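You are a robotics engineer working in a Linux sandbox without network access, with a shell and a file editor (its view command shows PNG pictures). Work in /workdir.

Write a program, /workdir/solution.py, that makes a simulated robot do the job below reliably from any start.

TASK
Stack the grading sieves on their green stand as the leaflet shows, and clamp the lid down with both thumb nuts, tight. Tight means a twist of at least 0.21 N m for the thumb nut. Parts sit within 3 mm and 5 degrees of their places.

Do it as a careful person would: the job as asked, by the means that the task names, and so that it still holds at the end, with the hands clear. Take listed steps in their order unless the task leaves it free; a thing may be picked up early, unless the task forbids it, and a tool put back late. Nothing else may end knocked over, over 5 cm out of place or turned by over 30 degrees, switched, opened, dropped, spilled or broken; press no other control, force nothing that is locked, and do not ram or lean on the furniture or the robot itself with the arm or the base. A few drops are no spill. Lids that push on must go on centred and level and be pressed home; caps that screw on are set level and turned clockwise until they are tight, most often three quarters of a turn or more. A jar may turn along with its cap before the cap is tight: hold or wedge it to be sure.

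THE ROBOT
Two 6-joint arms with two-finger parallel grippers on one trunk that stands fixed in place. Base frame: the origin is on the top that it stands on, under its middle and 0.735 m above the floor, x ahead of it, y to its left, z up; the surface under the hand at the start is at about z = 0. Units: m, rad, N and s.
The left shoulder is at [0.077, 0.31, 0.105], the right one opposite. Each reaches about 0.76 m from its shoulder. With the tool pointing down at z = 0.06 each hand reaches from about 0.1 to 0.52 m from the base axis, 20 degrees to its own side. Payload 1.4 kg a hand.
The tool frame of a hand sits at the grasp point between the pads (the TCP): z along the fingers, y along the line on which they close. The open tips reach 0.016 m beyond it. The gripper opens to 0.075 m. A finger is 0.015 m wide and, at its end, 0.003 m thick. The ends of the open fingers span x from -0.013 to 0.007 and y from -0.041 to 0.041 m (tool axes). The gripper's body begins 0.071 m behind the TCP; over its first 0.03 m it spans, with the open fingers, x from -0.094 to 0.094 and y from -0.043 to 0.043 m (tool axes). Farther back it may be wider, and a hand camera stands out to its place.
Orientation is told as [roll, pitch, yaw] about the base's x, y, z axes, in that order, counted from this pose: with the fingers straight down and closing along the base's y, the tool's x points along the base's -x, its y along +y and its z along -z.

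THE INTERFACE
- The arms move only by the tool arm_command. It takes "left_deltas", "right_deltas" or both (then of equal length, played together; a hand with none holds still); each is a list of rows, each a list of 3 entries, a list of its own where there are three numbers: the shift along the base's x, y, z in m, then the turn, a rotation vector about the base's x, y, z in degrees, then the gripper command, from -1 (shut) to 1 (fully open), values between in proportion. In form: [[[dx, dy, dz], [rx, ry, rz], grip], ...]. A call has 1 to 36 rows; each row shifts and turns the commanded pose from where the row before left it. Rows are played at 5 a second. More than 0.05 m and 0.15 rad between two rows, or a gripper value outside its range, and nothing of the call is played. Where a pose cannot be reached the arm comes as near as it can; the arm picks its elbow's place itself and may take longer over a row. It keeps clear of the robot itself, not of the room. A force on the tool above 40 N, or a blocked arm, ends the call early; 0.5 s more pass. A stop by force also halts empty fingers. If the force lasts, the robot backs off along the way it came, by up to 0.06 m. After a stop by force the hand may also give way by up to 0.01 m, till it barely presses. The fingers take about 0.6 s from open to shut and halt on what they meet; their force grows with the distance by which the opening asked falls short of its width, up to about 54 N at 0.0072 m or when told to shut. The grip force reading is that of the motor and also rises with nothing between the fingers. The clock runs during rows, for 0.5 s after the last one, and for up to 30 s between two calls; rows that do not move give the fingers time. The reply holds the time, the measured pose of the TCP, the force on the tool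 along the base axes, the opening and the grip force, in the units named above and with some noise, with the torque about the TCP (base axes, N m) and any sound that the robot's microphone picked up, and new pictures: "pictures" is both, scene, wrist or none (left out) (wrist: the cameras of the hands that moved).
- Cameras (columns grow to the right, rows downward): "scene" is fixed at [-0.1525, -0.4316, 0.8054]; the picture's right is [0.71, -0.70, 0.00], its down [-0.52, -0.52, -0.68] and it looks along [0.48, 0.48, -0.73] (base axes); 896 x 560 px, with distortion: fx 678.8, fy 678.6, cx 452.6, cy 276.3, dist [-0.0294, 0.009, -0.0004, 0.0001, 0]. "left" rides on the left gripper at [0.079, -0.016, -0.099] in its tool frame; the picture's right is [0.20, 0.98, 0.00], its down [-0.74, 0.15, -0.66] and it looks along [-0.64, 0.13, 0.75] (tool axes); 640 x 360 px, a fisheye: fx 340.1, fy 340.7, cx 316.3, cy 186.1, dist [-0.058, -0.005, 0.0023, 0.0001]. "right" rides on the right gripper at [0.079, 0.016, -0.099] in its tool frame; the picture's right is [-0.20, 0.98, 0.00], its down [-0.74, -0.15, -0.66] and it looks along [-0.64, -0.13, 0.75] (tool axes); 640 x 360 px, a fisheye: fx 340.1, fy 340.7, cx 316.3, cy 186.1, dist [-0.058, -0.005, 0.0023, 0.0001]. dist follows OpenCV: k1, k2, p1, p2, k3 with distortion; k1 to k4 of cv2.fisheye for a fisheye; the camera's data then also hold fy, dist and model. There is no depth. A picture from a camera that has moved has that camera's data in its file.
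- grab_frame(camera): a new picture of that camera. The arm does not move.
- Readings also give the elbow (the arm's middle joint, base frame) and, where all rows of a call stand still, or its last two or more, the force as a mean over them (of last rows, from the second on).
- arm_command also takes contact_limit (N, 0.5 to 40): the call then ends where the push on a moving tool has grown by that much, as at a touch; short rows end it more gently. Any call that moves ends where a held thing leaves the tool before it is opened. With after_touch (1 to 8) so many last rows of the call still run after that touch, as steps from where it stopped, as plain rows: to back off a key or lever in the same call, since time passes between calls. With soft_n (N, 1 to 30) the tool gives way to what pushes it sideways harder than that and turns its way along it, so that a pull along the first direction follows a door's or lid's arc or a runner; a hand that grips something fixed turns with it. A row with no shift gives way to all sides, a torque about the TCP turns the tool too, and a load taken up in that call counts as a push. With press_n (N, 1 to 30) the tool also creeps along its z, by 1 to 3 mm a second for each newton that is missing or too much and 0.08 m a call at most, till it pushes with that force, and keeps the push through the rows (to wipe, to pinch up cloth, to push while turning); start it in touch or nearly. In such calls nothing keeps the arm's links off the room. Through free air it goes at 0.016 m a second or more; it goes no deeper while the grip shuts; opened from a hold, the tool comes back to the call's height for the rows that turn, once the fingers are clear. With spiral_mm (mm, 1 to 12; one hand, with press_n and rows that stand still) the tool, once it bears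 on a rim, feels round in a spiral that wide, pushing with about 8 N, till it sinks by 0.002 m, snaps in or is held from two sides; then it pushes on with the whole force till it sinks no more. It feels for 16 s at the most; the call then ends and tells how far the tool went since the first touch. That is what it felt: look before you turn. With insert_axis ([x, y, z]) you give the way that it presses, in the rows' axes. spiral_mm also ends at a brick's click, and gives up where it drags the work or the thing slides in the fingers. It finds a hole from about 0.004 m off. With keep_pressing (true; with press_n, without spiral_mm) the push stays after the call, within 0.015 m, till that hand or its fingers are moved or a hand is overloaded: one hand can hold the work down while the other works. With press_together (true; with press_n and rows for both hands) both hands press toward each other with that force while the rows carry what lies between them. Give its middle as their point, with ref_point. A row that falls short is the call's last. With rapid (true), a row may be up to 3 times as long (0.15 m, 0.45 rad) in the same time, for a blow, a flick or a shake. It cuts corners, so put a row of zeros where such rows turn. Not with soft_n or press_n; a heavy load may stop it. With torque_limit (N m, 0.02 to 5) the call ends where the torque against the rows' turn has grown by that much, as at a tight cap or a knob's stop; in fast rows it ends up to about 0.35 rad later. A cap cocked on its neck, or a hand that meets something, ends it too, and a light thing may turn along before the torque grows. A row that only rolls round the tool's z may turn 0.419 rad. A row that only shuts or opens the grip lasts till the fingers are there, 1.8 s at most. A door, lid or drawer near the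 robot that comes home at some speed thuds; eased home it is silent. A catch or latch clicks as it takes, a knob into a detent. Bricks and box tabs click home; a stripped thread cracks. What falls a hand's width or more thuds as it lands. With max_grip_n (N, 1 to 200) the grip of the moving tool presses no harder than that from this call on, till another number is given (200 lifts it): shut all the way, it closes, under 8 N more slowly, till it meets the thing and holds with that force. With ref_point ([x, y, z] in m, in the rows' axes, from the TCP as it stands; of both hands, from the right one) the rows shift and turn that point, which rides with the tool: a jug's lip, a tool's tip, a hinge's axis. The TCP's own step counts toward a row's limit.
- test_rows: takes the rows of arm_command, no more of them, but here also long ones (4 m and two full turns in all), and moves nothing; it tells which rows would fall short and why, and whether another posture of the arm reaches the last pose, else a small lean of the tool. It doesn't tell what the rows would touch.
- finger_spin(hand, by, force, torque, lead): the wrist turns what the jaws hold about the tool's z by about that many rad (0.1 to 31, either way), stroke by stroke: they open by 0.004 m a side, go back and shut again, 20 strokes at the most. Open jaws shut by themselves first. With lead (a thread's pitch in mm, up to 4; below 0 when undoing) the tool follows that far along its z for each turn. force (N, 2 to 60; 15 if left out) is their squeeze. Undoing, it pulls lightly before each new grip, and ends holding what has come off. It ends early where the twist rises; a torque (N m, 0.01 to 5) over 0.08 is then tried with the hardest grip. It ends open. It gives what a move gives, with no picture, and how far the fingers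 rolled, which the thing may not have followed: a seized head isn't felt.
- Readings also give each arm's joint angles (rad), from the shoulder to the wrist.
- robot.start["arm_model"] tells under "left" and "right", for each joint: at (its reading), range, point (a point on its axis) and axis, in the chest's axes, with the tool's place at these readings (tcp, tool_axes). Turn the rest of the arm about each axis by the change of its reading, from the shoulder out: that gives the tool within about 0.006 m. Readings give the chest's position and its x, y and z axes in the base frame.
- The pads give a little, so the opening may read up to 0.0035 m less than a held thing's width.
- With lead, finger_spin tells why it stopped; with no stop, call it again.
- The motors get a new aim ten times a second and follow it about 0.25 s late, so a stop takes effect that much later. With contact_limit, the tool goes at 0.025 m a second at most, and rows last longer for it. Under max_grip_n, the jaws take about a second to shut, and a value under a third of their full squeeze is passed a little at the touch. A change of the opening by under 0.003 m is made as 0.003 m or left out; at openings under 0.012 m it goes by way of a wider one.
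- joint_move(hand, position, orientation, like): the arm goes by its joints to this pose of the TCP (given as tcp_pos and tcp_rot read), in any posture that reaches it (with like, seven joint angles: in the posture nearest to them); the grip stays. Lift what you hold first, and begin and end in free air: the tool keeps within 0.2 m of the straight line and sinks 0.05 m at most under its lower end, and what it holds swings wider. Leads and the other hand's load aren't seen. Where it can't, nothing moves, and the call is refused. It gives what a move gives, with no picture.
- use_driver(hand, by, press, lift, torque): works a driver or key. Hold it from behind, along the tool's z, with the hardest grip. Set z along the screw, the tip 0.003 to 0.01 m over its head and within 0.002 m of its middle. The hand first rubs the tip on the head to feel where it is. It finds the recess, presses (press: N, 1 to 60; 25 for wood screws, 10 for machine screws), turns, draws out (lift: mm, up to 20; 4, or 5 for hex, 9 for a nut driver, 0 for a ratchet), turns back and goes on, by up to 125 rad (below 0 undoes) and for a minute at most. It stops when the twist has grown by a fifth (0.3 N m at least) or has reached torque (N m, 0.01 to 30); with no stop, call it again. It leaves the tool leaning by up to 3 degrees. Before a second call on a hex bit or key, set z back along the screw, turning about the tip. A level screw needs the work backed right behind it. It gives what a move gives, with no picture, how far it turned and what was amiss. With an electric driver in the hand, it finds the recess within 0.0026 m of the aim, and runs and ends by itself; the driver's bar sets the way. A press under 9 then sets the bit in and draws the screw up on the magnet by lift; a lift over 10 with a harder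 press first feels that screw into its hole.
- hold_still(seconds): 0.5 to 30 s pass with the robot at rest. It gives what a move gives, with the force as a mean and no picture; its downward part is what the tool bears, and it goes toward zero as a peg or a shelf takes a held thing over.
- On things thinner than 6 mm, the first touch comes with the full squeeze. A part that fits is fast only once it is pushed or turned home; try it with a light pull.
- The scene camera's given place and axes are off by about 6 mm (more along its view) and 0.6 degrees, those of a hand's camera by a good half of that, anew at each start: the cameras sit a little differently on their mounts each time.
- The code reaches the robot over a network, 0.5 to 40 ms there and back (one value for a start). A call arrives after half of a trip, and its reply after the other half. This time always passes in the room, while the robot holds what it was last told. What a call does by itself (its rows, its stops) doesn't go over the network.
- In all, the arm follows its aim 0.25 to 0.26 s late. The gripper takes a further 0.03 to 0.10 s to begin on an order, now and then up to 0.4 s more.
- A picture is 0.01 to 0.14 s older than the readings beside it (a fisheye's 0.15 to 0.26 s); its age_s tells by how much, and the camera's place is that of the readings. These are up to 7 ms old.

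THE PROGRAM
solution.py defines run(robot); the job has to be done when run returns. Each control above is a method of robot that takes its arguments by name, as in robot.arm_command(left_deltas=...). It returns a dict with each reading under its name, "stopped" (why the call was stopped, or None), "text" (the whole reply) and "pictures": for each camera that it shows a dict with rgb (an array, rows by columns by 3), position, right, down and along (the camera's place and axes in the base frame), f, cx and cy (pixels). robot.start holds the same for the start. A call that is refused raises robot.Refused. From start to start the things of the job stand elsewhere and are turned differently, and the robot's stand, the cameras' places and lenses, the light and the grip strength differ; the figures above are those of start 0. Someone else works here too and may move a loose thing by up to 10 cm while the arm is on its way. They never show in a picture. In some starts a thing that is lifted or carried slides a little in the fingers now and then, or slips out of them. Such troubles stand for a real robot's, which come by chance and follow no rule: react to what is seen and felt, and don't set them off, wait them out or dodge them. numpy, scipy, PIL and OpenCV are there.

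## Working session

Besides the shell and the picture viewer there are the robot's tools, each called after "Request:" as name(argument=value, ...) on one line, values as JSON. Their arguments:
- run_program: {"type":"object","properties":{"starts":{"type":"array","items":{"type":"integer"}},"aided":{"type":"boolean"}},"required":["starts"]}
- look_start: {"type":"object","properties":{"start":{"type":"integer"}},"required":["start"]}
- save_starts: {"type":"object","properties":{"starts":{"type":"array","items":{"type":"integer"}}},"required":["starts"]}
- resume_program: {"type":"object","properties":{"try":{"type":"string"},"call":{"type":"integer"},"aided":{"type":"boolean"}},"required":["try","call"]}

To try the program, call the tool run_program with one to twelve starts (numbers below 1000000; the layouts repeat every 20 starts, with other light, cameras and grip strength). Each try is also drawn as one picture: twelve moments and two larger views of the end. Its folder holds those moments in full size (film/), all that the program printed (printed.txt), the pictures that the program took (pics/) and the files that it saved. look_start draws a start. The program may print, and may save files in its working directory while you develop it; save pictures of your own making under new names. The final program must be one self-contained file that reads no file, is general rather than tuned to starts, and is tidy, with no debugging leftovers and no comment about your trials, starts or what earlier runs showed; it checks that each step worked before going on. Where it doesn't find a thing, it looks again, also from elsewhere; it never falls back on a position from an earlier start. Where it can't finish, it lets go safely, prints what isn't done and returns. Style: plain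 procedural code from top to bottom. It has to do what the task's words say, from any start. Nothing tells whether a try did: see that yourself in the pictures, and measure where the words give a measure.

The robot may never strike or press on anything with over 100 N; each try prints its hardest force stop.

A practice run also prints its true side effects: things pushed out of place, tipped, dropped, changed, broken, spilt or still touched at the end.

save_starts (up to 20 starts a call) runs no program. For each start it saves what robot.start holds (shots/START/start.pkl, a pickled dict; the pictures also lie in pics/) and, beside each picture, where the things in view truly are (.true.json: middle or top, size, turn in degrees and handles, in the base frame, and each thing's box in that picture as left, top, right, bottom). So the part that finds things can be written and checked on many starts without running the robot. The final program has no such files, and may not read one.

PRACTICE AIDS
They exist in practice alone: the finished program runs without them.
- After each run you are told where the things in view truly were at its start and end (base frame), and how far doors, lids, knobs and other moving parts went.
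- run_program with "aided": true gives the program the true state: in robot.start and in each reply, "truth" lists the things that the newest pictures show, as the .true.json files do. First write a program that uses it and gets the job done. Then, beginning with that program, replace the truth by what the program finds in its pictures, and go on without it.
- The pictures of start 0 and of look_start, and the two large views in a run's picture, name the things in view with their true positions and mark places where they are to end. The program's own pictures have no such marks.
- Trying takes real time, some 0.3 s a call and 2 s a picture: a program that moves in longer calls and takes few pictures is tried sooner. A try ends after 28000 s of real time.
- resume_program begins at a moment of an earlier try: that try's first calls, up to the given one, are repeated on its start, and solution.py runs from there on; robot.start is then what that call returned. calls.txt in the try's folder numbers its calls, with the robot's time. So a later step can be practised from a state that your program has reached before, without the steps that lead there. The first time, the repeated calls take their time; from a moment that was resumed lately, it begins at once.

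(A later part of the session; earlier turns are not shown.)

```bash
cd /workdir/dev && cat p2_vision.py
```

```text
# ---------------------------------------------------------------- cameras

def camera(picture):
    """Lens, given pose and the features of a picture: log red/blue, log green/red and log brightness."""
    logs = np.log(cv2.GaussianBlur(picture["rgb"].astype(np.float32), (0, 0), 0.8) + 12)
    axes = np.array([picture["right"], picture["down"], picture["along"]], float).T
    return {"pose": (np.array(picture["position"], float), axes), "rgb": picture["rgb"],
            "f": np.array([picture["f"], picture.get("fy", picture["f"])]), "c": np.array([picture["cx"], picture["cy"]]),
            "dist": np.array(picture.get("dist", np.zeros(5)), float), "fisheye": picture.get("model") == "fisheye",
            "features": np.dstack([logs[..., 0] - logs[..., 2], logs[..., 1] - logs[..., 0], logs.mean(2)])}


def stretch(cam, t):
    k = cam["dist"]
    if cam["fisheye"]:
        return 1 + t * (k[0] + t * (k[1] + t * (k[2] + t * k[3])))
    return 1 + t * (k[0] + t * (k[1] + t * k[4]))


def project(cam, pose, P):
    X = (np.asarray(P, float) - pose[0]) @ pose[1]
    r = np.hypot(X[..., 0], X[..., 1]) + 1e-12
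    a = np.arctan2(r, X[..., 2])
    a = a if cam["fisheye"] else np.tan(np.minimum(a, 1.3))
    return X[..., :2] * (a * stretch(cam, np.minimum(a * a, 2.0)) / r)[..., None] * cam["f"] + cam["c"]


def sample(image, pixels, outside=0):
    g = np.asarray(pixels, np.float32)
    flat = g if g.ndim == 3 else g[None]
    values = cv2.remap(image, flat[..., 0], flat[..., 1], cv2.INTER_LINEAR, borderValue=(outside,) * 3)
    return values if g.ndim == 3 else values[0]


# ---------------------------------------------------------------- edge models
# An edge is an array with a row for each point: place (3), tangent (3), outward direction (3), the change of the
# features on going outward (3; zeros for any change), and the radius by which the edge is rounded (1).

LEAFLET_SLOPE = ry(np.arctan2(LEAFLET_LEAN, LEAFLET_TOP))
ANY, LIGHTER, DARKER = (0, 0, 0), (0, 0, 1), (0, 0, -1)
OFF_WOOD, OFF_GREEN, OFF_STEEL, OFF_BRASS = (-1, 0, 0), (0.3, -0.8, 0.1), (1, 0, 0), (-0.7, 0, 0.2)
OFF_BAND = {"fine": (0.7, -0.3, 0), "medium": (-0.6, 0, 0), "coarse": (-0.3, 0.6, 0)}


def edge(P, T, out, change, rounding=0.0):
    rows = np.empty((len(P), 13))
    rows[:, :3], rows[:, 3:6], rows[:, 6:9], rows[:, 9:12], rows[:, 12] = P, T, out, change, rounding
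    return rows


def line_edge(a, b, n, out, change, rounding=0.0):
    a, b = np.asarray(a, float), np.asarray(b, float)
    return edge(a + (b - a) * ((np.arange(n) + 0.5) / n)[:, None], unit(b - a), out, change, rounding)


def ring_edge(pose, height, radius, n, change, arc=(0, np.pi), rounding=0.0, out=(1, 0)):
    """An arc, given by its middle and half its angle; out is the outward direction's radial and upward part."""
    a = arc[0] + arc[1] * ((2 * np.arange(n) + 1) / n - 1)
    c, s, (x, y, z) = np.cos(a)[:, None], np.sin(a)[:, None], pose[1].T
    radial = c * x + s * y
    P = pose[0] + z * height + (radius - rounding * out[0]) * radial
    return edge(P, c * y - s * x, out[0] * radial + out[1] * z, change, rounding)


def in_sight(eye, pose, radius):
    """The arcs of a cylinder that face the eye and that face away from it."""
    d = pose[1].T @ (eye - pose[0])
    a, half = np.arctan2(d[1], d[0]), np.arccos(min(radius / (np.hypot(d[0], d[1]) + 1e-9), 0.9))
    return (a, half - 0.12), (a + np.pi, np.pi - half)


def flank_edges(eye, pose, low, high, radius, n, change):
    """Both sides of a cylinder's outline."""
    z = pose[1][:, 2]
    out = unit(np.cross(z, pose[0] - eye))
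    return np.vstack([line_edge(pose[0] + z * low, pose[0] + z * high, n, s * out, change, radius) for s in (1, -1)])


def slab_edges(eye, pose, half, low, high, spacing, change, rounding=0.0):
    """The outline of a flat box as seen from above."""
    edges = []
    for k in range(4):
        out, along = (pose[1] @ rz(k * np.pi / 2)).T[:2]
        middle = pose[0] + out * (half[k % 2] - rounding)
        middle = middle + pose[1][:, 2] * (low + rounding if (eye - middle) @ out > 0 else high - rounding)
        reach = along * (half[1 - k % 2] - 2 * rounding - 0.001)
        count = int(2 * half[1 - k % 2] / spacing + 0.37)
        edges.append(line_edge(middle - reach, middle + reach, count, out, change, rounding))
    return np.vstack(edges)


def finger_edges(gap):
    """The fingers' outlines in the tool's frame."""
    corners = np.array([[8.2, 1.7, 11], [8.2, 6.1, -13.8], [8.3, 21.1, -50], [-10.8, -1.0, 3.3], [-63.9, 2.4, -54.8]]) * 1e-3
    edges = []
    for s in (1, -1):
        P = (corners + [0, gap / 2, 0]) * [1, s, 1]
        edges += [line_edge(P[0], P[1], 12, [0, s, 0], LIGHTER), line_edge(P[1], P[2], 24, [0, s, 0], LIGHTER),
                  line_edge(P[3], P[4], 24, [0, -s, 0], LIGHTER)]
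    return np.vstack(edges)


def finger_mask(cam, mount, gap):
    """The pixels that the gripper covers."""
    mask = np.zeros(cam["rgb"].shape[:2], np.uint8)
    tip = [[8, 0, 16], [8, 3, 16], [0, 0, 16], [8, 6, -14], [8, 0, -14], [-26, 0, -14], [-24, 5, -14]]
    root = [[8, 6, -14], [8, 0, -14], [-26, 0, -14], [8, 22, -50], [8, 23, -64], [8, 2, -64], [-70, 2, -60], [-70, 23, -64]]
    hulls = [(np.array(h) * 1e-3 + [0, gap / 2, 0]) * [1, s, 1] for h in (tip, root) for s in (1, -1)]
    hulls.append(np.array([[0.008, y, z] for y in np.linspace(-0.05, 0.05, 5) for z in (-0.064, -0.085)]))
    for P in hulls:
        cv2.fillConvexPoly(mask, cv2.convexHull(np.round(project(cam, mount, P)).astype(np.int32)), 1)
    return np.maximum(cv2.dilate(mask, np.ones((7, 7))), lens_mask(cam))


def lens_mask(cam):
    """The dark corners of a fisheye picture."""
    v, u = np.indices(cam["rgb"].shape[:2])
    return (cam["fisheye"] & (np.hypot(u - cam["c"][0], v - cam["c"][1]) > 0.97 * cam["f"][0])).astype(np.uint8)


def hidden(eye, P, solids):
    """Which points lie behind one of the solids: (pose, a cylinder's radius or a box's half sizes, low, high)."""
    behind = np.zeros(len(P), bool)
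    end = 1 - 0.002 / np.linalg.norm(P - eye, axis=1)
    for pose, size, low, high in solids:
        e, d = (eye - pose[0]) @ pose[1], (P - eye) @ pose[1] + 1e-12
        if np.isscalar(size):
            a, b = (d[:, :2] ** 2).sum(1), d[:, :2] @ e[:2]
            root = np.sqrt(np.maximum(b * b - a * (e[:2] @ e[:2] - size ** 2), 0))
            spans = [((-b - root) / a, (-b + root) / a)]
        else:
            spans = [((-size[i] - e[i]) / d[:, i], (size[i] - e[i]) / d[:, i]) for i in (0, 1)]
        spans = np.sort(spans + [((low - e[2]) / d[:, 2], (high - e[2]) / d[:, 2])], axis=1)
        behind |= np.maximum(spans[:, 0].max(0), 0) < np.minimum(spans[:, 1].min(0), end)
    return behind


# ---------------------------------------------------------------- fitting models to a picture

def edge_places(eye, rows):
    across = unit(np.cross(rows[:, 3:6], rows[:, :3] - eye))
    return rows[:, :3] + across * (rows[:, 12] * np.sign((across * rows[:, 6:9]).sum(1)))[:, None]


def thinned(pixels):
    """Picks points so that they lie some pixels apart."""
    way = np.cumsum(np.linalg.norm(np.diff(pixels, axis=0, prepend=pixels[:1]), axis=1)) // 2.5
    return np.diff(way, prepend=-1) > 0


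def edge_peaks(cam, mask, pixels, normals, change, reach):
    """Across each model point: the offsets searched, how much each looks like its edge, and the exact offsets."""
    steps = np.arange(-reach - 1, reach + 1.01, 0.5)
    grid = pixels[:, None] + steps[None, :, None] * normals[:, None]
    along = (normals[:, ::-1] * [1, -1])[:, None]
    profile = sum(sample(cam["features"], grid + a * along) for a in (-1.3, 0, 1.3)) / 3
    slope = profile[:, 4:] - profile[:, :-4]
    steps, grid = steps[2:-2], grid[:, 2:-2]
    any_change = np.linalg.norm(slope * [1, 1, 0.7], axis=2)
    strength = np.where(change.any(1)[:, None], (slope * change[:, None]).sum(2), any_change)
    before, here, after = strength[:, :-2], strength[:, 1:-1], strength[:, 2:]
    found = (here > before) & (here >= after) & (here > 0.04) & (sample(mask, grid, 1)[:, 1:-1] == 0)
    exact = steps[1:-1] + np.where(found, 0.25 * (before - after) / np.minimum(before - 2 * here + after, -1e-9), 0)
    return steps[1:-1], found * np.minimum(here / 0.14, 1), exact


def coarse_search(steps, peaks, J, offset, cov, precision, reach):
    """The step of the parameters that puts most model points on edges, by random search that narrows down."""
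    step, rows = np.zeros(J.shape[1]), np.arange(len(J))
    for blur in np.geomspace(max(reach / 6, 1.5), 1.2, 6):
        near = gaussian_filter1d(maximum_filter1d(peaks, int(2 * blur) | 1, axis=1), 1.4 * blur, axis=1)
        near[:, [0, -1]] = 0
        X = chance.multivariate_normal(step, cov, 1200)
        X[0] = step
        index = np.clip(np.round((X @ J.T - steps[0]) * 2).astype(int), 0, len(steps) - 1)
        score = near[rows, index].sum(1) - (((X + offset) @ precision) * (X + offset)).sum(1)
        top = X[np.argsort(-score)[:40]]
        step, cov = top[:12].mean(0), 1.3 * np.cov(top.T).reshape(cov.shape)
    return step


def fit_edges(cam, model, mean, cov, mask, start=None, spread=None):
    """Finds x for which model(x) = (camera pose, {name: edge}, solids) lies on the picture's edges.

    mean and cov tell what is known beforehand; the search begins at start and covers spread.
    Returns x, its covariance, the picture's own evidence (normal equations about x), and for each name the
    number of points in view and the share of them that lie on an edge.
    """
    x, precision = np.array(mean if start is None else start, float), np.linalg.inv(cov)
    spread = cov if spread is None else spread
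    size = np.array(mask.shape[::-1])
    mask = cv2.copyMakeBorder(mask[3:-3, 3:-3], 3, 3, 3, 3, cv2.BORDER_CONSTANT, value=1)

    def pixels_at(x, count):
        pose, edges, _ = model(x)
        return np.resize(project(cam, pose, edge_places(pose[0], np.vstack(list(edges.values())))), (count, 2))

    for share in (1.0, 0.1, 0.0, 0.0):
        pose, edges, solids = model(x)
        rows = np.vstack(list(edges.values()))
        names = np.concatenate([[name] * len(e) for name, e in edges.items()])
        P = edge_places(pose[0], rows)
        u = project(cam, pose, P)
        normals = unit(project(cam, pose, P + 1e-4 * rows[:, 3:6]) - u)[:, ::-1] * [1, -1]
        normals *= np.sign(((project(cam, pose, P + 1e-4 * rows[:, 6:9]) - u) * normals).sum(1))[:, None]
        J = np.stack([((pixels_at(x + 1e-6 * e, len(u)) - u) * normals).sum(1) / 1e-6 for e in np.eye(len(x))], 1)
        steady = np.abs(J).max(1) < 3e4  # points jump where a face turns out of sight
        keep = (u > 2).all(1) & (u < size - 3).all(1) & ((P - pose[0]) @ pose[1][:, 2] > 0)
        keep &= steady & ~hidden(pose[0], P, solids) & thinned(u)
        if share == 0:
            keep &= sample(mask, u, 1) == 0
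        if keep.sum() < 8:
            return {"x": x, "cov": cov, "A": 0 * cov, "b": 0 * x, "quality": 0.0, "seen": {name: (0, 0.0) for name in edges}}
        u, normals, J, rows, names = u[keep], normals[keep], J[keep], rows[keep], names[keep]
        reach = int(np.clip(3 * np.percentile(np.sqrt(share * ((J @ spread) * J).sum(1)), 90), 5, 70))
        steps, peaks, exact = edge_peaks(cam, mask, u, normals, rows[:, 9:12], reach)
        step = coarse_search(steps, peaks, J, x - mean, share * spread, precision, reach) if reach > 5 else 0 * x
        for width in (2.5, 2, 1.5, 1.2, 1, 1):
            misses = exact - (J @ step)[:, None]
            nearest = np.arange(len(u)), (peaks * np.exp(-0.5 * (misses / (1.3 * width)) ** 2)).argmax(1)
            miss = misses[nearest]
            weight = 0.7 * peaks[nearest] / (1 + (miss / width) ** 2) ** 2
            A, b = (J * weight[:, None]).T @ J, (J * weight[:, None]).T @ miss
            last = np.linalg.solve(A + precision, b - precision @ (x + step - mean))
            step = step + last
        x = x + step
    hit = (peaks[nearest] > 0) & (np.abs(miss) < 1.5)
    counts = {name: int((names == name).sum()) for name in edges}
    seen = {name: (count, float(hit[names == name].sum() / max(count, 1))) for name, count in counts.items()}
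    quality = float((peaks[nearest] * np.exp(-0.5 * miss ** 2)).mean())
    return {"x": x, "cov": np.linalg.inv(A + precision), "A": A, "b": b - A @ last, "quality": quality, "seen": seen}


def agreement(fit, names):
    """The number of these edges' points that were confirmed, and their share of those in view."""
    hits = sum(fit["seen"][name][0] * fit["seen"][name][1] for name in names)
    return hits, hits / max(sum(fit["seen"][name][0] for name in names), 1)


def best_fit(names, *arguments, start, spread):
    """Fits as fit_edges does, and searches again more widely while the named edges agree badly."""
    fits = []
    for scale in (1, 0.4, 3, 6):
        fits.append(fit_edges(*arguments, start=start, spread=spread * scale))
        if agreement(fits[-1], names)[1] > 0.75:
            break
    return max(fits, key=lambda fit: agreement(fit, names)[0])


def find_mount(hand, cam):
    """The camera's pose in the tool's frame, from where it sees the open fingers."""
    s = SIDE[hand]
    along, right = unit(np.array([-0.6428, s * 0.1334, 0.7543])), np.array([s * 0.2032, 0.9791, 0])
    right = unit(right - along * (right @ along))
    drawn = np.array([0.079, -s * 0.0165, -0.0987]), np.array([right, np.cross(along, right), along]).T
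    edges, cov = {"fingers": finger_edges(opening(hand))}, np.diag([0.0035 ** 2] * 3 + [0.004 ** 2] * 3)
    fit = fit_edges(cam, lambda x: (nudged(drawn, x), edges, []), np.zeros(6), cov, lens_mask(cam))
    return nudged(drawn, fit["x"])


# ---------------------------------------------------------------- models of the things
# A thing's pose has its origin in the middle of its foot; world["things"] holds those that are not in a hand.

def all_poses():
    return {**{name: world[name] for name in ("board", "stand", "leaflet") if name in world}, **world["things"]}


def all_solids(but=None):
    return [solid for name, pose in all_poses().items() if name != but for solid in solids_of(name, pose)]


def rod_foot(k, stand=None):
    stand = stand or world["stand"]
    return stand[0] + stand[1][:, 1] * ROD_OFFSET * k


def board_edges(eye, pose):
    return slab_edges(eye, pose, BOARD_HALF, 0, BOARD_TOP, 0.01, OFF_WOOD)


def leaflet_edges(_, pose):
    corners = [pose[0] + pose[1] @ [LEAFLET_LEAN * up, LEAFLET_HALF * side, LEAFLET_TOP * up]
               for up, side in ((0, 1), (0, -1), (1, -1), (1, 1))]
    return np.vstack([line_edge(a, b, 30, unit(a + b - corners[0] - corners[2]), DARKER)
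                      for a, b in zip(corners, corners[1:] + corners[:1])])


def stand_edges(eye, pose):
    edges = {"plate": slab_edges(eye, pose, PLATE_HALF, PLATE_LOW, PLATE_TOP, 0.005, OFF_GREEN, PLATE_ROUND)}
    near, far = in_sight(eye, pose, SEAT_OUTER)
    edges["seat"] = np.vstack([ring_edge(pose, SEAT_TOP, SEAT_OUTER, 20, DARKER, near),
                               ring_edge(pose, SEAT_TOP, SEAT_INNER, 20, LIGHTER, (far[0], 1.1))])
    rods = [(rod_foot(k, pose), pose[1]) for k in (1, -1)]
    edges["rods"] = np.vstack([flank_edges(eye, rod, 0.04, 0.165, ROD_RADIUS, 20, ANY) for rod in rods])
    edges["tips"] = np.vstack([flank_edges(eye, rod, 0.165, ROD_TOP - 0.002, THREAD_RADIUS, 12, ANY) for rod in rods])
    return edges


def sieve_edges(eye, name, pose):
    near, far = in_sight(eye, pose, RIM_RADIUS)
    band = OFF_BAND.get(name, ANY)
    edges = [flank_edges(eye, pose, BAND_LOW, BAND_HIGH, RIM_RADIUS, 6, band)]
    if name in OFF_BAND:
        edges += [ring_edge(pose, z, RIM_RADIUS, 24, band, near, out=(0, s)) for z, s in ((BAND_LOW, -1), (BAND_HIGH, 1))]
    if name not in world["stack"][1:]:
        edges.append(ring_edge(pose, SHOULDER, RIM_RADIUS, 12 if name in OFF_BAND else 24, ANY, near))
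    if name not in world["stack"][:-1]:
        edges += [ring_edge(pose, SIEVE_HEIGHT - BEAD, RIM_RADIUS, 44, ANY, far, BEAD),
                  ring_edge(pose, BEAD_LOW, RIM_RADIUS, 20, OFF_STEEL, near),
                  ring_edge(pose, SIEVE_HEIGHT - BEAD, MOUTH_RADIUS, 20, ANY, near, BEAD, (-1, 0))]
    return np.vstack(edges)


def lid_edges(eye, pose):
    holes = [ring_edge(shifted(pose, pose[1][:, 0] * ROD_OFFSET * k), BAR_TOP, HOLE_RADIUS, 14, ANY) for k in (1, -1)]
    discs = [ring_edge(pose, LID_DISC, DISC_RADIUS, 30, ANY, (k * np.pi / 2, 1.2)) for k in (1, -1)]
    bar = slab_edges(eye, pose, BAR_HALF, BAR_TOP, BAR_TOP, 0.003, ANY)
    facing = ((eye - bar[:, :3]) * bar[:, 6:9]).sum(1) > 0
    beyond = np.abs((bar[:, :3] - pose[0]) @ pose[1][:, 0]) > RIM_RADIUS
    under = bar[beyond] - np.r_[pose[1][:, 2] * (BAR_TOP - BAR_LOW), np.zeros(10)]
    far = in_sight(eye, pose, KNOB_RADIUS)[1]
    return np.vstack(holes + discs + [bar[facing | beyond], under[facing[beyond]],
                                      ring_edge(pose, KNOB_TOP - KNOB_ROUND, KNOB_RADIUS, 12, LIGHTER, far, KNOB_ROUND),
                                      flank_edges(eye, pose, KNOB_TOP - 0.014, KNOB_TOP - 0.002, KNOB_RADIUS, 4, LIGHTER)])


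def drum_edges(eye, pose, low, high, radius, n, change):
    """The outline of a cylinder: the arc of its lower end, that of its upper end, and its flanks."""
    arcs = in_sight(eye, pose, radius)
    level = pose[1][:, 2] @ (eye - pose[0])
    return [ring_edge(pose, low, radius, n, change, arcs[int(level < low)], out=(1, -1)),
            ring_edge(pose, high, radius, n, change, arcs[int(level > high)], out=(1, 1)),
            flank_edges(eye, pose, low, high, radius, n // 6, change)]


def face_in_sight(eye, nut):
    """The height of that end of a nut which the eye sees."""
    return NUT_HEIGHT * (nut[1][:, 2] @ (eye - nut[0]) > NUT_HEIGHT / 2)


def nut_edges(eye, pose):
    face, near = face_in_sight(eye, pose), in_sight(eye, pose, NUT_RADIUS)[0]
    hub = ring_edge(pose, 0, HUB_RADIUS, 14, OFF_BRASS, near, out=(1, -1)) if face else ring_edge(pose, 0, HUB_RADIUS, 20, ANY)
    bore = ring_edge(pose, face, BORE_RADIUS, 10, ANY)
    brim = ring_edge(pose, max(face, HUB_HEIGHT), NUT_RADIUS, 14, ANY, near)
    return np.vstack(drum_edges(eye, pose, HUB_HEIGHT, NUT_HEIGHT, NUT_RADIUS, 24, OFF_BRASS) + [hub, bore, brim])


def edges_of(eye, name, pose):
    if name == "stand":
        return stand_edges(eye, pose)
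    if name in ROUND_PARTS:
        return {name: sieve_edges(eye, name, pose)}
    return {name: {"board": board_edges, "leaflet": leaflet_edges, "lid": lid_edges}.get(name, nut_edges)(eye, pose)}


def solids_of(name, pose):
    """Cylinders and boxes that a thing fills."""
    if name == "leaflet":
        return [(compose(pose, (np.array([0.003, 0, 0]), LEAFLET_SLOPE)), (0.001, LEAFLET_HALF - 0.002), 0, LEAFLET_TOP)]
    if name == "board":
        return [(pose, np.subtract(BOARD_HALF, 0.001), 0, BOARD_TOP - 0.001)]
    if name == "stand":
        return [(pose, np.subtract(PLATE_HALF, 0.002), PLATE_LOW, PLATE_TOP - 0.002)]
    if name in ROUND_PARTS:
        return [(pose, RIM_RADIUS - 0.003, SHOULDER, SIEVE_HEIGHT - 0.004)]
    if name == "lid":
        return [(pose, RIM_RADIUS - 0.001, 0.008, LID_DISC - 0.001),
                (pose, np.subtract(BAR_HALF, 0.0005), BAR_LOW + 0.0005, BAR_TOP - 0.0005),
                (pose, KNOB_RADIUS - 0.001, BAR_TOP + 0.004, KNOB_TOP - 0.001)]
    return [(pose, NUT_RADIUS - 0.0006, HUB_HEIGHT + 0.0004, NUT_HEIGHT - 0.0004),
            (pose, HUB_RADIUS - 0.0006, 0.0004, HUB_HEIGHT)]


def nudged_thing(name, pose, x):
    """A thing's pose shifted by x[:3], and turned by x[3:] about its own axes at the height at which it is gripped."""
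    pivot = (SIEVE_HEIGHT if name in ORDER else KNOB_TOP - 0.01 if name == "lid" else 0.012) * UP
    turn = rot(x[3:])
    return compose(shifted(pose, x[:3]), (pivot - turn @ pivot, turn))


def look(hand, free=None, picture=None):
    """Takes a wrist picture and learns the hand's true pose from it.

    free gives things, lying or held, whose poses are found too: {name: six spreads of shift and turn}.
    Returns the fit; its "poses" are those things' poses. The caller decides whether to believe them.
    """
    cam = camera(picture or still_picture(hand))
    free, mount, read, held = free or {}, state["mount"][hand], read_pose(hand), state["held"][hand]
    state["looks"] += 1
    error, error_cov = hand_error(hand, read)
    loose = np.ravel(list(free.values()))
    fixed = [name for name in ["board", "stand"] + world["stack"] if name not in free]

    def poses_at(x):
        tool = nudged(read, x)
        poses = all_poses()
        if held:
            poses[held[0]] = compose(tool, held[1])
        if len(x) > 6:
            nudges = np.zeros(len(loose))
            nudges[loose > 0] = x[6:]
            poses.update({name: nudged_thing(name, poses[name], nudge) for name, nudge in zip(free, nudges.reshape(-1, 6))})
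        return compose(tool, mount), poses

    def model(x):
        eye, poses = poses_at(x)
        drawn = fixed + [name for name in free if len(x) > 6 or name in ["board", "stand"] + world["stack"]]
        return (eye, {part: rows for name in drawn for part, rows in edges_of(eye[0], name, poses[name]).items()},
                [solid for name, pose in poses.items() for solid in solids_of(name, pose)])

    marks = ["board", "plate", "seat", "rods"] + world["stack"]
    mask = finger_mask(cam, mount, opening(hand))
    fit = best_fit(marks, cam, model, error, error_cov, mask, start=error, spread=2 * error_cov)
    extra = np.diag(loose[loose > 0] ** 2)
    if free:
        rest = np.zeros(len(extra))
        start, near = (fit["x"], fit["cov"]) if agreement(fit, marks)[1] > 0.5 else (error, error_cov)
        fit = best_fit(free, cam, model, np.r_[error, rest], block_diag(error_cov, extra), mask,
                       start=np.r_[start, rest], spread=block_diag(near, extra))
    fit["eye"], fit["poses"] = poses_at(fit["x"])
    fit.update(cam=cam, mask=mask, tool=nudged(read, fit["x"]), model=model)
    fit["located"] = any(hits > 20 and share > 0.55 for hits, share in (agreement(fit, marks), agreement(fit, fit["seen"])))
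    if fit["located"]:
        A, b, extra = fit["A"], fit["b"], np.linalg.inv(extra)
        gain = A[:6, 6:] @ np.linalg.inv(A[6:, 6:] + extra)
        values, vectors = np.linalg.eigh(A[:6, :6] - gain @ A[6:, :6])
        roots = np.sqrt(np.maximum(values, 1e-3))
        L = (vectors * roots).T
        pull = b[:6] - gain @ (b[6:] - extra @ fit["x"][6:])
        note_error(hand, error_basis(hand, read), L, L @ fit["x"][:6] + vectors.T @ pull / roots)
    return fit
```

```bash
cd /workdir/dev && cat p3_motion.py; cat p5_plan.py
```

```text
# ---------------------------------------------------------------- clearance

def hand_balls(hand, gap, held):
    """Balls (x, y, z, radius in the tool's frame) that fill the gripper, its camera and what it holds."""
    finger = np.array([[4, 2, 12, 3], [2, 3, 4, 5], [-6, 2, 2, 4], [2, 4, -8, 6], [-14, 3, -9, 5], [0, 7, -22, 8],
                       [-13, 6, -22, 8], [-27, 4, -22, 7], [-2, 11, -38, 10], [-20, 10, -38, 10], [-40, 7, -38, 9],
                       [-4, 13, -55, 12], [-29, 13, -55, 12], [-54, 12, -54, 13], [-74, 12, -63, 14],
                       [-85, 12, -74, 13]]) * 1e-3
    finger = finger + [0, gap / 2, 0, 0]
    side = -SIDE[hand]
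    body = [[x, y, -76, 13] for x in (-82, -56, -30, -4) for y in (-32, -11, 11, 32)]
    body += [[-44, 0, z, 32] for z in (-105, -135, -166)] + [[-80, 0, -105, 20]]
    body += [[86, 17 * side, -107, 20], [62, 13 * side, -112, 10], [42, 10 * side, -116, 10],
             [22, 7 * side, -120, 10], [2, 4 * side, -124, 10]]
    balls = [finger, finger * [1, -1, 1, 1], np.array(body) * 1e-3]
    if held:
        own = thing_balls(held[0])
        balls.append(np.c_[held[1][0] + own[:, :3] @ held[1][1].T, own[:, 3]])
    return np.vstack(balls)


def thing_balls(name):
    a = np.linspace(0, 2 * np.pi, 20, endpoint=False)
    ring = np.c_[np.cos(a), np.sin(a), 0 * a, 0 * a]
    if name in ORDER:
        return np.vstack([ring * (RIM_RADIUS - 0.008) + [0, 0, z, 0.008] for z in (0.008, 0.021, 0.034)])
    if name == "lid":
        bar = [[x * k, 0, 0.014, 0.011] for x in (0.058, 0.073) for k in (1, -1)]
        return np.vstack([ring * (RIM_RADIUS - 0.006) + [0, 0, 0.006, 0.006], bar, [[0, 0, 0.029, 0.014]]])
    return ring[::2] * 0.008 + [0, 0, 0.01, 0.008]


def arm_balls(hand, q):
    points, axes, _ = arm_chain(hand, q)
    forearm = np.linspace(points[2] + 0.03 * UP, points[3], 6)
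    upper = np.linspace(points[1], points[2], 6)
    motor = points[4] + np.outer([0.01, 0.05], axes[4])
    return np.c_[np.vstack([forearm, upper, motor]), [0.045] * 12 + [0.038] * 2]


def body_gap(hand, q):
    """The room between the wrist and the first joint's axis, and between the gripper and its own arm."""
    points, _, pose = arm_chain(hand, q)
    outward = (points[4] - points[0]) @ rz(q[0])[:, 0] - 0.07
    if q[2] < 1.9:
        return outward
    column, upper = points[0] + np.outer([0.03, 0.11], UP), np.linspace(points[1], points[2], 9)[1:6]
    body = np.c_[np.vstack([column, upper]), [0.08, 0.064] + [0.036] * 5]
    own = placed(state["gripper"][hand], pose)
    apart = (np.linalg.norm(own[:, None, :3] - body[:, :3], axis=2) - body[:, 3]).min(1)
    foot = box_gap(own[:, :3], (points[0], np.eye(3)), (0.046, 0.11), 0.06)
    return min(outward, (np.minimum(apart, foot) - own[:, 3]).min())


def arm_room(hand, pose):
    """The arm's room at a read pose, in rad or the like: to its joints' ends, its full stretch and its own body."""
    q = joints_for(hand, pose)
    room = min((q - Q_LOW).min(), (Q_HIGH - q).min(), 0.55 * (q[2] - 0.24) ** 2 - 0.03)
    return room if room < 0 else min(room, 0.06 + 9 * body_gap(hand, q))


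def cylinder_gap(P, centre, radius, top):
    side, above = np.hypot(P[:, 0] - centre[0], P[:, 1] - centre[1]) - radius, P[:, 2] - top
    return np.hypot(np.maximum(side, 0), np.maximum(above, 0)) + np.minimum(np.maximum(side, above), 0)


def box_gap(P, pose, half, top):
    local = (P - pose[0]) @ pose[1]
    d = np.c_[np.abs(local[:, :2]) - half, local[:, 2] - top]
    return np.linalg.norm(np.maximum(d, 0), axis=1) + np.minimum(d.max(1), 0)


def leaflet_gap(P):
    block = compose(world["leaflet"], (LEAFLET_SLOPE[:, 0] * 0.1, LEAFLET_SLOPE))
    return box_gap(P, block, (0.1, LEAFLET_HALF), np.hypot(LEAFLET_LEAN, LEAFLET_TOP))


def gaps(balls, skip=(), brush=0.0):
    """How far each ball is from the nearest thing, but for those named. The leaflet counts as smaller by `brush`."""
    P, board = balls[:, :3], world["board"]
    found = [P[:, 2], (WALLS - (P - board[0]) @ board[1][:, :2]).min(1), np.hypot(P[:, 0], P[:, 1]) - 0.07,
             leaflet_gap(P) + brush, box_gap(P, board, BOARD_HALF, BOARD_TOP), box_gap(P, world["stand"], PLATE_HALF, SEAT_TOP)]
    found += [cylinder_gap(P, rod_foot(k), ROD_RADIUS, ROD_TOP) for k in (1, -1) if k not in skip]
    for name, pose in world["things"].items():
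        if name in skip:
            continue
        if name in ORDER:
            found.append(cylinder_gap(P, pose[0], RIM_RADIUS, pose[0][2] + SIEVE_HEIGHT))
        elif name == "lid":
            found += [cylinder_gap(P, pose[0], RIM_RADIUS, pose[0][2] + LID_DISC), box_gap(P, pose, BAR_HALF, BAR_TOP),
                      cylinder_gap(P, pose[0], KNOB_RADIUS, pose[0][2] + KNOB_TOP)]
        else:
            found.append(np.linalg.norm(P - pose[0] - pose[1][:, 2] * 0.011, axis=1) - 0.016)
    return np.min(found, 0) - balls[:, 3]


def placed(balls, pose):
    return np.c_[pose[0] + balls[:, :3] @ pose[1].T, balls[:, 3]]


def clearance(hand, poses, gap, held=None):
    """For each true pose of the tool, how far the arm and its load stay from everything, also from things not yet found."""
    own = hand_balls(hand, gap, held)
    balls = np.array([np.vstack([placed(own, pose), arm_balls(hand, joints_for(hand, pose))]) for pose in poses])
    room = gaps(balls.reshape(-1, 4)).reshape(len(poses), -1).min(1)
    room = np.minimum(room, (balls[:, :len(own), 2] - own[:, 3]).min(1) - 0.04)
    other = other_hand(hand)
    rest = np.vstack([placed(hand_balls(other, 0.075, state["held"][other])[10::4], read_pose(other)),
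                      arm_balls(other, joints_for(other, read_pose(other)))])
    apart = np.linalg.norm(balls[:, ::3, None, :3] - rest[:, :3], axis=3) - balls[:, ::3, None, 3] - rest[:, 3]
    return np.minimum(room, apart.min((1, 2)) - 0.02)


# ---------------------------------------------------------------- moving

def call(name, **arguments):
    try:
        reply = getattr(state["robot"], name)(**arguments)
    except state["robot"].Refused as refusal:
        raise Mishap(f"the robot refused {name}: {refusal}") from None
    state["reading"].update({key: value for key, value in reply.items() if key.startswith(("left_", "right_"))})
    return reply


def come_to_rest(hand):
    for _ in range(6):
        before = read_pose(hand)
        call("hold_still", seconds=0.5)
        moved = difference(read_pose(hand), before)
        if np.linalg.norm(moved[:3]) < 0.0006 and np.linalg.norm(moved[3:]) < 0.003:
            return


def still_picture(hand):
    """A wrist picture that fits the readings, although it is older than they are."""
    come_to_rest(hand)
    return call("grab_frame", camera=hand)["pictures"][hand]


def play(hand, steps, rest=0, rapid=False):
    """Sends rows, then so many still rows. A step is a read pose to go to, or a gap for the fingers."""
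    rows = []
    for step in list(steps) + [None] * rest:
        pose = step if isinstance(step, tuple) else state["aim"][hand]
        if np.isscalar(step):
            state["grip"][hand] = float(np.clip(step / 0.0375 - 1, -1, 1))
        move = difference(pose, state["aim"][hand])
        parts = int(max(np.linalg.norm(move[:3]) / 0.045, np.linalg.norm(move[3:]) / (0.42 if rapid else 0.14))) + 1
        rows += [[(move[:3] / parts).tolist(), np.degrees(move[3:] / parts).tolist(), state["grip"][hand]]] * parts
        state["aim"][hand] = pose
    for i in range(0, len(rows), 36):
        reply = call("arm_command", **{hand + "_deltas": rows[i:i + 36]}, rapid=rapid)
        if reply["stopped"] or "out of reach" in reply["text"]:
            miss, state["aim"][hand] = difference(state["aim"][hand], read_pose(hand)), read_pose(hand)
            if reply["stopped"] or i + 36 < len(rows) or np.linalg.norm(miss[:3]) > 0.02:
                raise Mishap(f"the {hand} arm did not get there ({reply['stopped'] or 'out of reach'})")


def eased(n):
    """So many shares of a way, closer together at its ends."""
    t = np.arange(1, n + 1) / n
    return t - 0.4 * np.sin(2 * np.pi * t) / (2 * np.pi)


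def straight(a, b, step=0.012, turn=0.07):
    d = difference(b, a)
    n = int(max(np.linalg.norm(d[:3]) / step, np.linalg.norm(d[3:]) / turn)) + 1
    return [nudged(a, d * (i + 1) / n) for i in range(n)]


def slide(hand, pose, step=0.012):
    """Moves in a straight line to a true pose."""
    play(hand, straight(state["aim"][hand], as_read(hand, pose), step))


def settle(hand, pose, within=0.0008, tries=8):
    """Corrects what friction leaves of the way to a true pose. Returns the distance that remains."""
    goal = as_read(hand, pose)
    for i in range(tries + 1):
        miss = difference(goal, read_pose(hand))
        if i == tries or (np.linalg.norm(miss[:3]) < within and np.linalg.norm(miss[3:]) < 8 * within):
            return np.linalg.norm(miss[:3])
        aim = nudged(state["aim"][hand], 0.8 * miss)
        lead = difference(aim, goal)
        lead *= min(1, 0.012 / (np.linalg.norm(lead[:3]) + 1e-9), 0.05 / (np.linalg.norm(lead[3:]) + 1e-9))
        play(hand, [nudged(goal, lead)], rest=1)


def joint_path(hand, corners, step=0.03, turn=0.11):
    """Read poses along straight lines in joint space, slower at the corners."""
    poses = []
    for a, b in zip(corners, corners[1:]):
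        fine = [tool_pose(hand, a + (b - a) * t) for t in np.linspace(0, 1, 5)]
        moves = np.array([difference(p, q) for p, q in zip(fine, fine[1:])])
        shift, angle = np.linalg.norm(moves.reshape(-1, 2, 3), axis=2).max(0)
        n = int(4.8 * max(shift / step, angle / turn)) + 1
        poses += [tool_pose(hand, a + (b - a) * s) for s in eased(n)]
    return poses


def find_route(hand, start, goal, gap):
    """Corners of a way in joint space that keeps clear of everything, or None."""
    held = state["held"][hand]
    ends = [tool_pose(hand, q) for q in (start, goal)]
    errors = [hand_error(hand, pose)[0] for pose in ends]
    error = np.mean([np.r_[e[:3], pose[1].T @ e[3:]] for e, pose in zip(errors, ends)], 0)

    def room(qs):
        poses = [tool_pose(hand, q) for q in qs]
        found = clearance(hand, [(p + error[:3], R @ rot(error[3:])) for p, R in poses], gap, held)
        return poses, np.minimum(found, [body_gap(hand, q) + 0.016 for q in qs])

    end_room = room([start, goal])[1]

    def passable(a, b):
        n = int(np.abs((b - a) * [1, 1, 1, 0.6, 0.5, 0.4]).sum() / 0.04) + 2
        poses, found = room([a + (b - a) * t for t in np.linspace(0, 1, n)])
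        near_ends = [[r - 0.003 + 0.15 * np.linalg.norm(p - end[0]) for p, _ in poses] for r, end in zip(end_room, ends)]
        return (found >= np.minimum(np.min(near_ends, 0), 0.022)).all()

    if passable(start, goal):
        return [start, goal]
    reached = [[[start]], [[goal]]]
    for i in range(500):
        mine, theirs = reached[i % 2], reached[1 - i % 2]
        way = mine[0] if i < 60 or chance.random() < 0.4 else mine[chance.integers(len(mine))]
        q = way[-1] + (theirs[0][0] - way[-1]) * chance.random() * chance.choice([0, 0.5, 1])
        q += chance.normal(size=6) * [0.1, 0.1, 0.1, 0.15, 0.08, 0.15]
        q += np.array([0, -0.45, 0, 0.1, 0, 0]) * chance.random()
        q[2] -= 0.4 * chance.random()
        q = np.clip(q, Q_LOW + 0.03, Q_HIGH - 0.03)
        if room([q])[1][0] < 0.022 or not passable(way[-1], q):
            continue
        mine.append(way + [q])
        for other in [theirs[0]] + sorted(theirs[1:], key=lambda w: np.abs(w[-1] - q).sum())[:2]:
            if passable(q, other[-1]):
                route = mine[-1] + other[::-1]
                return route[::-1] if i % 2 else route
    return None


def travel(hand, pose, gap=None):
    """Goes round all obstacles to a true pose."""
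    start = np.clip(joints_for(hand, state["aim"][hand]), Q_LOW, Q_HIGH)
    goal = np.clip(joints_for(hand, as_read(hand, pose)), Q_LOW + 0.005, Q_HIGH - 0.005)
    route = arm_room(hand, as_read(hand, pose)) > -0.05 and find_route(hand, start, goal, max(opening(hand), gap or 0))
    if not route:
        raise Mishap(f"the {hand} arm has no free way to {np.round(pose[0], 3)}")
    play(hand, [gap] * (gap is not None) + joint_path(hand, route))


def parking_joints(hand):
    return np.array([0.9 * SIDE[hand], -0.45, 1.75, 1.3, 0, 0])


def park(hand):
    """Takes an arm out of the other's way."""
    if np.abs(joints_for(hand, state["aim"][hand]) - parking_joints(hand)).max() > 0.2:
        travel(hand, tool_pose(hand, parking_joints(hand)))


def rise(hand):
    """Lifts the hand straight up over all things and parks it, for which nothing needs to be known."""
    p, R = state["aim"][hand]
    across = rz(np.radians(bearing(hand, p)))[:, 1]
    heights = np.linspace(p[2], max(p[2], 0.26), 7)
    play(hand, [(at_height(p, z), rot(-across * 4.4 * max(z - max(p[2], 0.13), 0)) @ R) for z in heights])
    play(hand, joint_path(hand, [joints_for(hand, state["aim"][hand]), parking_joints(hand)]))


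def begin(robot):
    state.update(robot=robot, reading=dict(robot.start), looks=0, errors={hand: [] for hand in SIDE}, solved={},
                 held={hand: None for hand in SIDE}, grip={hand: 1.0 for hand in SIDE}, mount={},
                 offset={hand: (np.zeros(3), np.eye(3)) for hand in SIDE}, hints={}, trust={}, sweeps={}, mishaps=0)
    state["aim"] = {hand: read_pose(hand) for hand in SIDE}
    state["gripper"] = {hand: hand_balls(hand, 0.075, None) for hand in SIDE}
    world.clear()
    world.update(things={}, stack=[], rods={})


# ---------------------------------------------------------------- choosing grips and views
# A plan is a dict: its rating, the hand, the grip (the tool's pose in the thing's frame) and the tool's axes at the goal.

FEASIBLE, NUT_LEAN, TOPPLE = 0.35, 34, 108
OPEN = {"lid": 0.05, **{name: 0.036 for name in ORDER}, **{name: 0.046 for name in NUTS}}
WIDTH = {"lid": (0.021, 0.028), **{name: (0.0015, 0.007) for name in ORDER}, **{name: (0.0245, 0.032) for name in NUTS}}


def rating(hand, poses, gap, skip=(), brush=0.0):
    """How well these true poses suit: about 1 with ample room in the joints and around the arm."""
    room = min(arm_room(hand, compose(pose, state["offset"][hand])) for pose in poses)
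    if room < 0.06:
        return room
    own = hand_balls(hand, gap, None)
    balls = np.array([np.vstack([placed(own, pose), arm_balls(hand, joints_for(hand, pose))]) for pose in poses])
    wanted = np.minimum(0.003 + 0.17 * np.linalg.norm(balls[0, :, :3] - poses[0][0], axis=1), 0.03)
    leeway = (gaps(balls.reshape(-1, 4), skip, brush).reshape(len(poses), -1) / wanted).min()
    variety = 0.04 * min(state["mishaps"], 3) * chance.normal()
    return min(room / 0.2, leeway, 1) * (1 + variety) + 0.1 * min(room, 0.6) + 0.05 * min(leeway, 2)


def best(plans):
    return max(plans, key=lambda plan: plan["rating"], default={"rating": -1})


def grip_on(name, yaw, lean, side=1):
    """The tool's pose in a thing's frame: round a sieve's wall (the sieve on that side), the lid's knob or a nut's head."""
    R = tool_rot(yaw, lean)
    if name in ORDER:
        return UP * (SIEVE_HEIGHT - 0.004) + R @ [0.0025, -side * WALL_RADIUS, 0], R
    if name == "lid":
        return UP * (KNOB_TOP - 0.005) + R @ [0.002, 0, 0], R
    return UP * (NUT_MIDDLE - 0.0013 - 0.0028 * R[2, 2]) - R @ [0.002, 0, 0.009], R


def pick_rating(hand, name, pose, grip, brush=0.0):
    tool = compose(pose, grip)
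    return rating(hand, [tool, shifted(tool, UP * 0.06)], OPEN[name], [name], brush)


def way_in(pose):
    """From a place on the stand back to where the way in between the rods begins."""
    return [pose] + [shifted(pose, world["stand"][1] @ [-x, 0, 0.034]) for x in (0, 0.035, 0.07, 0.105)]


def next_seat():
    """The pose of the next part of the stack; the lid's is turned so that its holes meet the rods."""
    stand, count = world["stand"], len(world["stack"])
    if count == len(ORDER):
        return at_height(stand[0], SEAT_FLOOR + count * SIEVE_PITCH), stand[1] @ rz(np.pi / 2)
    below = world["things"][world["stack"][-1]] if count else stand
    return at_height((stand[0] + below[0]) / 2, SEAT_FLOOR + count * SIEVE_PITCH), np.eye(3)


def plan_sieve(name, pose):
    plans, yaws = [], range(-180, 180, 10)
    for hand, side, (lean, liking) in product(SIDE, (1, -1), ((30, 0.0), (38, -0.15), (20, -0.05), (10, -0.2))):
        grips = [grip_on(name, yaw, lean, side) for yaw in yaws]
        picks = [pick_rating(hand, name, pose, grip) for grip in grips]
        if max(picks) > FEASIBLE:
            puts = [rating(hand, way_in(compose(next_seat(), grip)), 0.02, [name]) for grip in grips]
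            plans.append({"rating": min(max(picks), max(puts)) + liking, "hand": hand,
                          "grip": grips[np.argmax(picks)], "axes": grips[np.argmax(puts)][1]})
    return best(plans)


def plan_lid(name, pose):
    plans, seat = [], next_seat()
    for hand, yaw, (lean, liking) in product(SIDE, range(-180, 1, 10), ((30, 0.0), (38, -0.1), (23, -0.05))):
        goal = compose(seat, grip_on(name, yaw, lean))
        put = rating(hand, way_in(goal)[:4], 0.045, [name])
        for grip in (grip_on(name, yaw, lean), grip_on(name, yaw + 180, lean)) if put > FEASIBLE else ():
            score = min(put, pick_rating(hand, name, pose, grip)) + liking - abs(yaw + 90) / 600
            plans.append({"rating": score, "hand": hand, "grip": grip, "axes": goal[1]})
    return best(plans)


def on_rod(k, z):
    return at_height(rod_foot(k), z), np.eye(3)


def stroke_range(hand, k, lean=NUT_LEAN):
    """The yaws at which a hand can begin and end a clockwise stroke at rod k, and one at which it can come from above."""
    skip = [k] + [name for name in NUTS if world["rods"].get(-k) != name]

    def suits(yaw, height):
        return rating(hand, [compose(on_rod(k, THREAD_START + height), grip_on(NUTS[0], yaw, lean))], OPEN[NUTS[0]], skip)

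    yaws = bearing(hand, rod_foot(k)) + np.arange(60, -61, -5)
    span = max((list(row) for good, row in groupby(yaws, key=lambda yaw: suits(yaw, 0) > 0.5) if good), key=len, default=[])
    entries = [yaw for yaw in span[2:] if suits(yaw, 0.03) > 0.4]
    return (span[0], span[-1], entries[min(1, len(entries) - 1)]) if entries else (0, 0, 0)


def plan_nut(name, pose):
    plans, k = [], next(k for k in (-1, 1) if k not in world["rods"])
    for hand, (lean, liking) in product(SIDE, ((NUT_LEAN, 0.0), (26, -0.1), (40, -0.15))):
        _, last, entry = stroke_range(hand, k, lean)
        for yaw in range(-180, 180, 10) if entry - last >= 30 else ():
            grip = grip_on(name, yaw, lean)
            plans.append({"rating": pick_rating(hand, name, pose, grip) + liking, "hand": hand, "grip": grip,
                          "axes": tool_rot(entry, lean), "rod": k, "last": last + 5})
    return best(plans)


def plan_for(name, pose):
    return (plan_sieve if name in ORDER else plan_lid if name == "lid" else plan_nut)(name, pose)


def lying(name, p, R):
    """The pose of a thing with these axes that touches the board at this place."""
    if name in NUTS:
        return resting_nut(p, R, BOARD_TOP)
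    return at_height(p, BOARD_TOP + RIM_RADIUS * np.hypot(R[0, 2], R[1, 2])), R


def free_spots(name):
    """Places on the board with room for this thing, those in the middle of the arms' reach first."""
    room = 0.09 if name == "lid" else 0.06 if name in ORDER else 0.04
    spots = [world["board"][0] + world["board"][1] @ [x, y, 0]
             for x, y in product(np.arange(-0.09, 0.091, 0.03), np.arange(-0.34, 0.341, 0.04))]
    others = [(pose[0], 0.02 if other in NUTS else 0.085 if other == "lid" else RIM_RADIUS)
              for other, pose in world["things"].items() if other != name]
    spots = [p for p in spots if box_gap(p[None], world["stand"], PLATE_HALF, 1)[0] > room
             and all(np.linalg.norm((p - q)[:2]) > room + size for q, size in others)]
    return sorted(spots, key=lambda p: np.linalg.norm(p - [0.28, 0.25 * (name in NUTS), 0]))


def plan_put_down(hand, name, grip, spots):
    """How a hand with this grip can lay the thing down as upright as may be: a plan with the thing's pose.

    A nut that leans by more than TOPPLE degrees falls on its head; such a plan is rated below zero.
    """
    plans, axis = [], grip[1].T @ UP
    for spot, yaw, lean in product(spots, range(-120, 121, 30), (None, 41, 35, -25, -35) if name in NUTS else (None,)):
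        R = tool_rot(bearing(hand, spot) + yaw, lean or 0)
        R = turn_onto(R @ axis, UP) @ R if lean is None else R
        pose = lying(name, spot, R @ grip[1].T)
        score, tilt = pick_rating(hand, name, pose, grip), tilt_of(pose[1])
        if score > FEASIBLE:
            plans.append({"rating": min(score, 0.9) - tilt / 400 - (tilt > TOPPLE), "pose": pose})
    return best(plans)


def plan_relay(name, pose, brush=0.0):
    """A way to take a thing that no hand can bring to its place at once, and lay it where or how it is easier to take.

    When all else has failed, the hand may brush the leaflet by as little as is needed.
    """
    plans, spots, least = [], free_spots(name)[:8], FEASIBLE - 0.03 * min(state["mishaps"], 6)
    leans, sides = range(-170, 181, 10) if name in NUTS else (-10, 10, 30), (1, -1) if name in ORDER else (1,)
    for hand, lean, side in product(SIDE, leans, sides):
        grips = [grip_on(name, yaw, lean, side) for yaw in range(-180, 180, 15)]
        take = best({"rating": pick_rating(hand, name, pose, grip, brush), "hand": hand, "grip": grip} for grip in grips)
        put = plan_put_down(hand, name, take["grip"], spots) if take["rating"] > least else {"rating": -1}
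        if put["rating"] > 0:
            plans.append({**take, "rating": put["rating"] + 0.5 * min(take["rating"], 0.7), "pose": put["pose"]})
    if not plans and state["mishaps"] > 3 and brush < 0.03:
        return plan_relay(name, pose, brush + 0.012)
    return best(plans)


def plan_view(point, distance):
    """A hand and a pose from which its camera has a free view of the point."""
    plans, patch = [], point + np.array([[0, 0.02, 0], [0, -0.02, 0], [0.02, 0, 0], [-0.02, 0, 0]])
    solids = [solid for name, pose in world["things"].items() if name in world["stack"] for solid in solids_of(name, pose)]
    for hand, yaw, lean in product(SIDE, range(-90, 91, 15), (-10, 5, 20, 35)):
        place, axes = state["mount"][hand]
        R = tool_rot(bearing(hand, point) + yaw, lean)
        eye = point - R @ unit(axes[:, 2] - 0.25 * axes[:, 1]) * distance
        pose = eye - R @ place, R
        room = arm_room(hand, compose(pose, state["offset"][hand]))
        if room > 0.08 and not hidden(eye, patch, solids).any():
            leeway = gaps(np.vstack([placed(state["gripper"][hand], pose), arm_balls(hand, joints_for(hand, pose))])).min()
            variety = 0.03 * min(state["mishaps"], 4) * chance.normal()
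            score = min(room / 0.2, leeway / 0.035, 1) - abs(yaw) / 500 - abs(lean - 20) / 200 + variety
            plans.append({"rating": score - np.linalg.norm(point - arm_foot(hand)) / 2, "hand": hand, "pose": pose})
    return best(plans)
```

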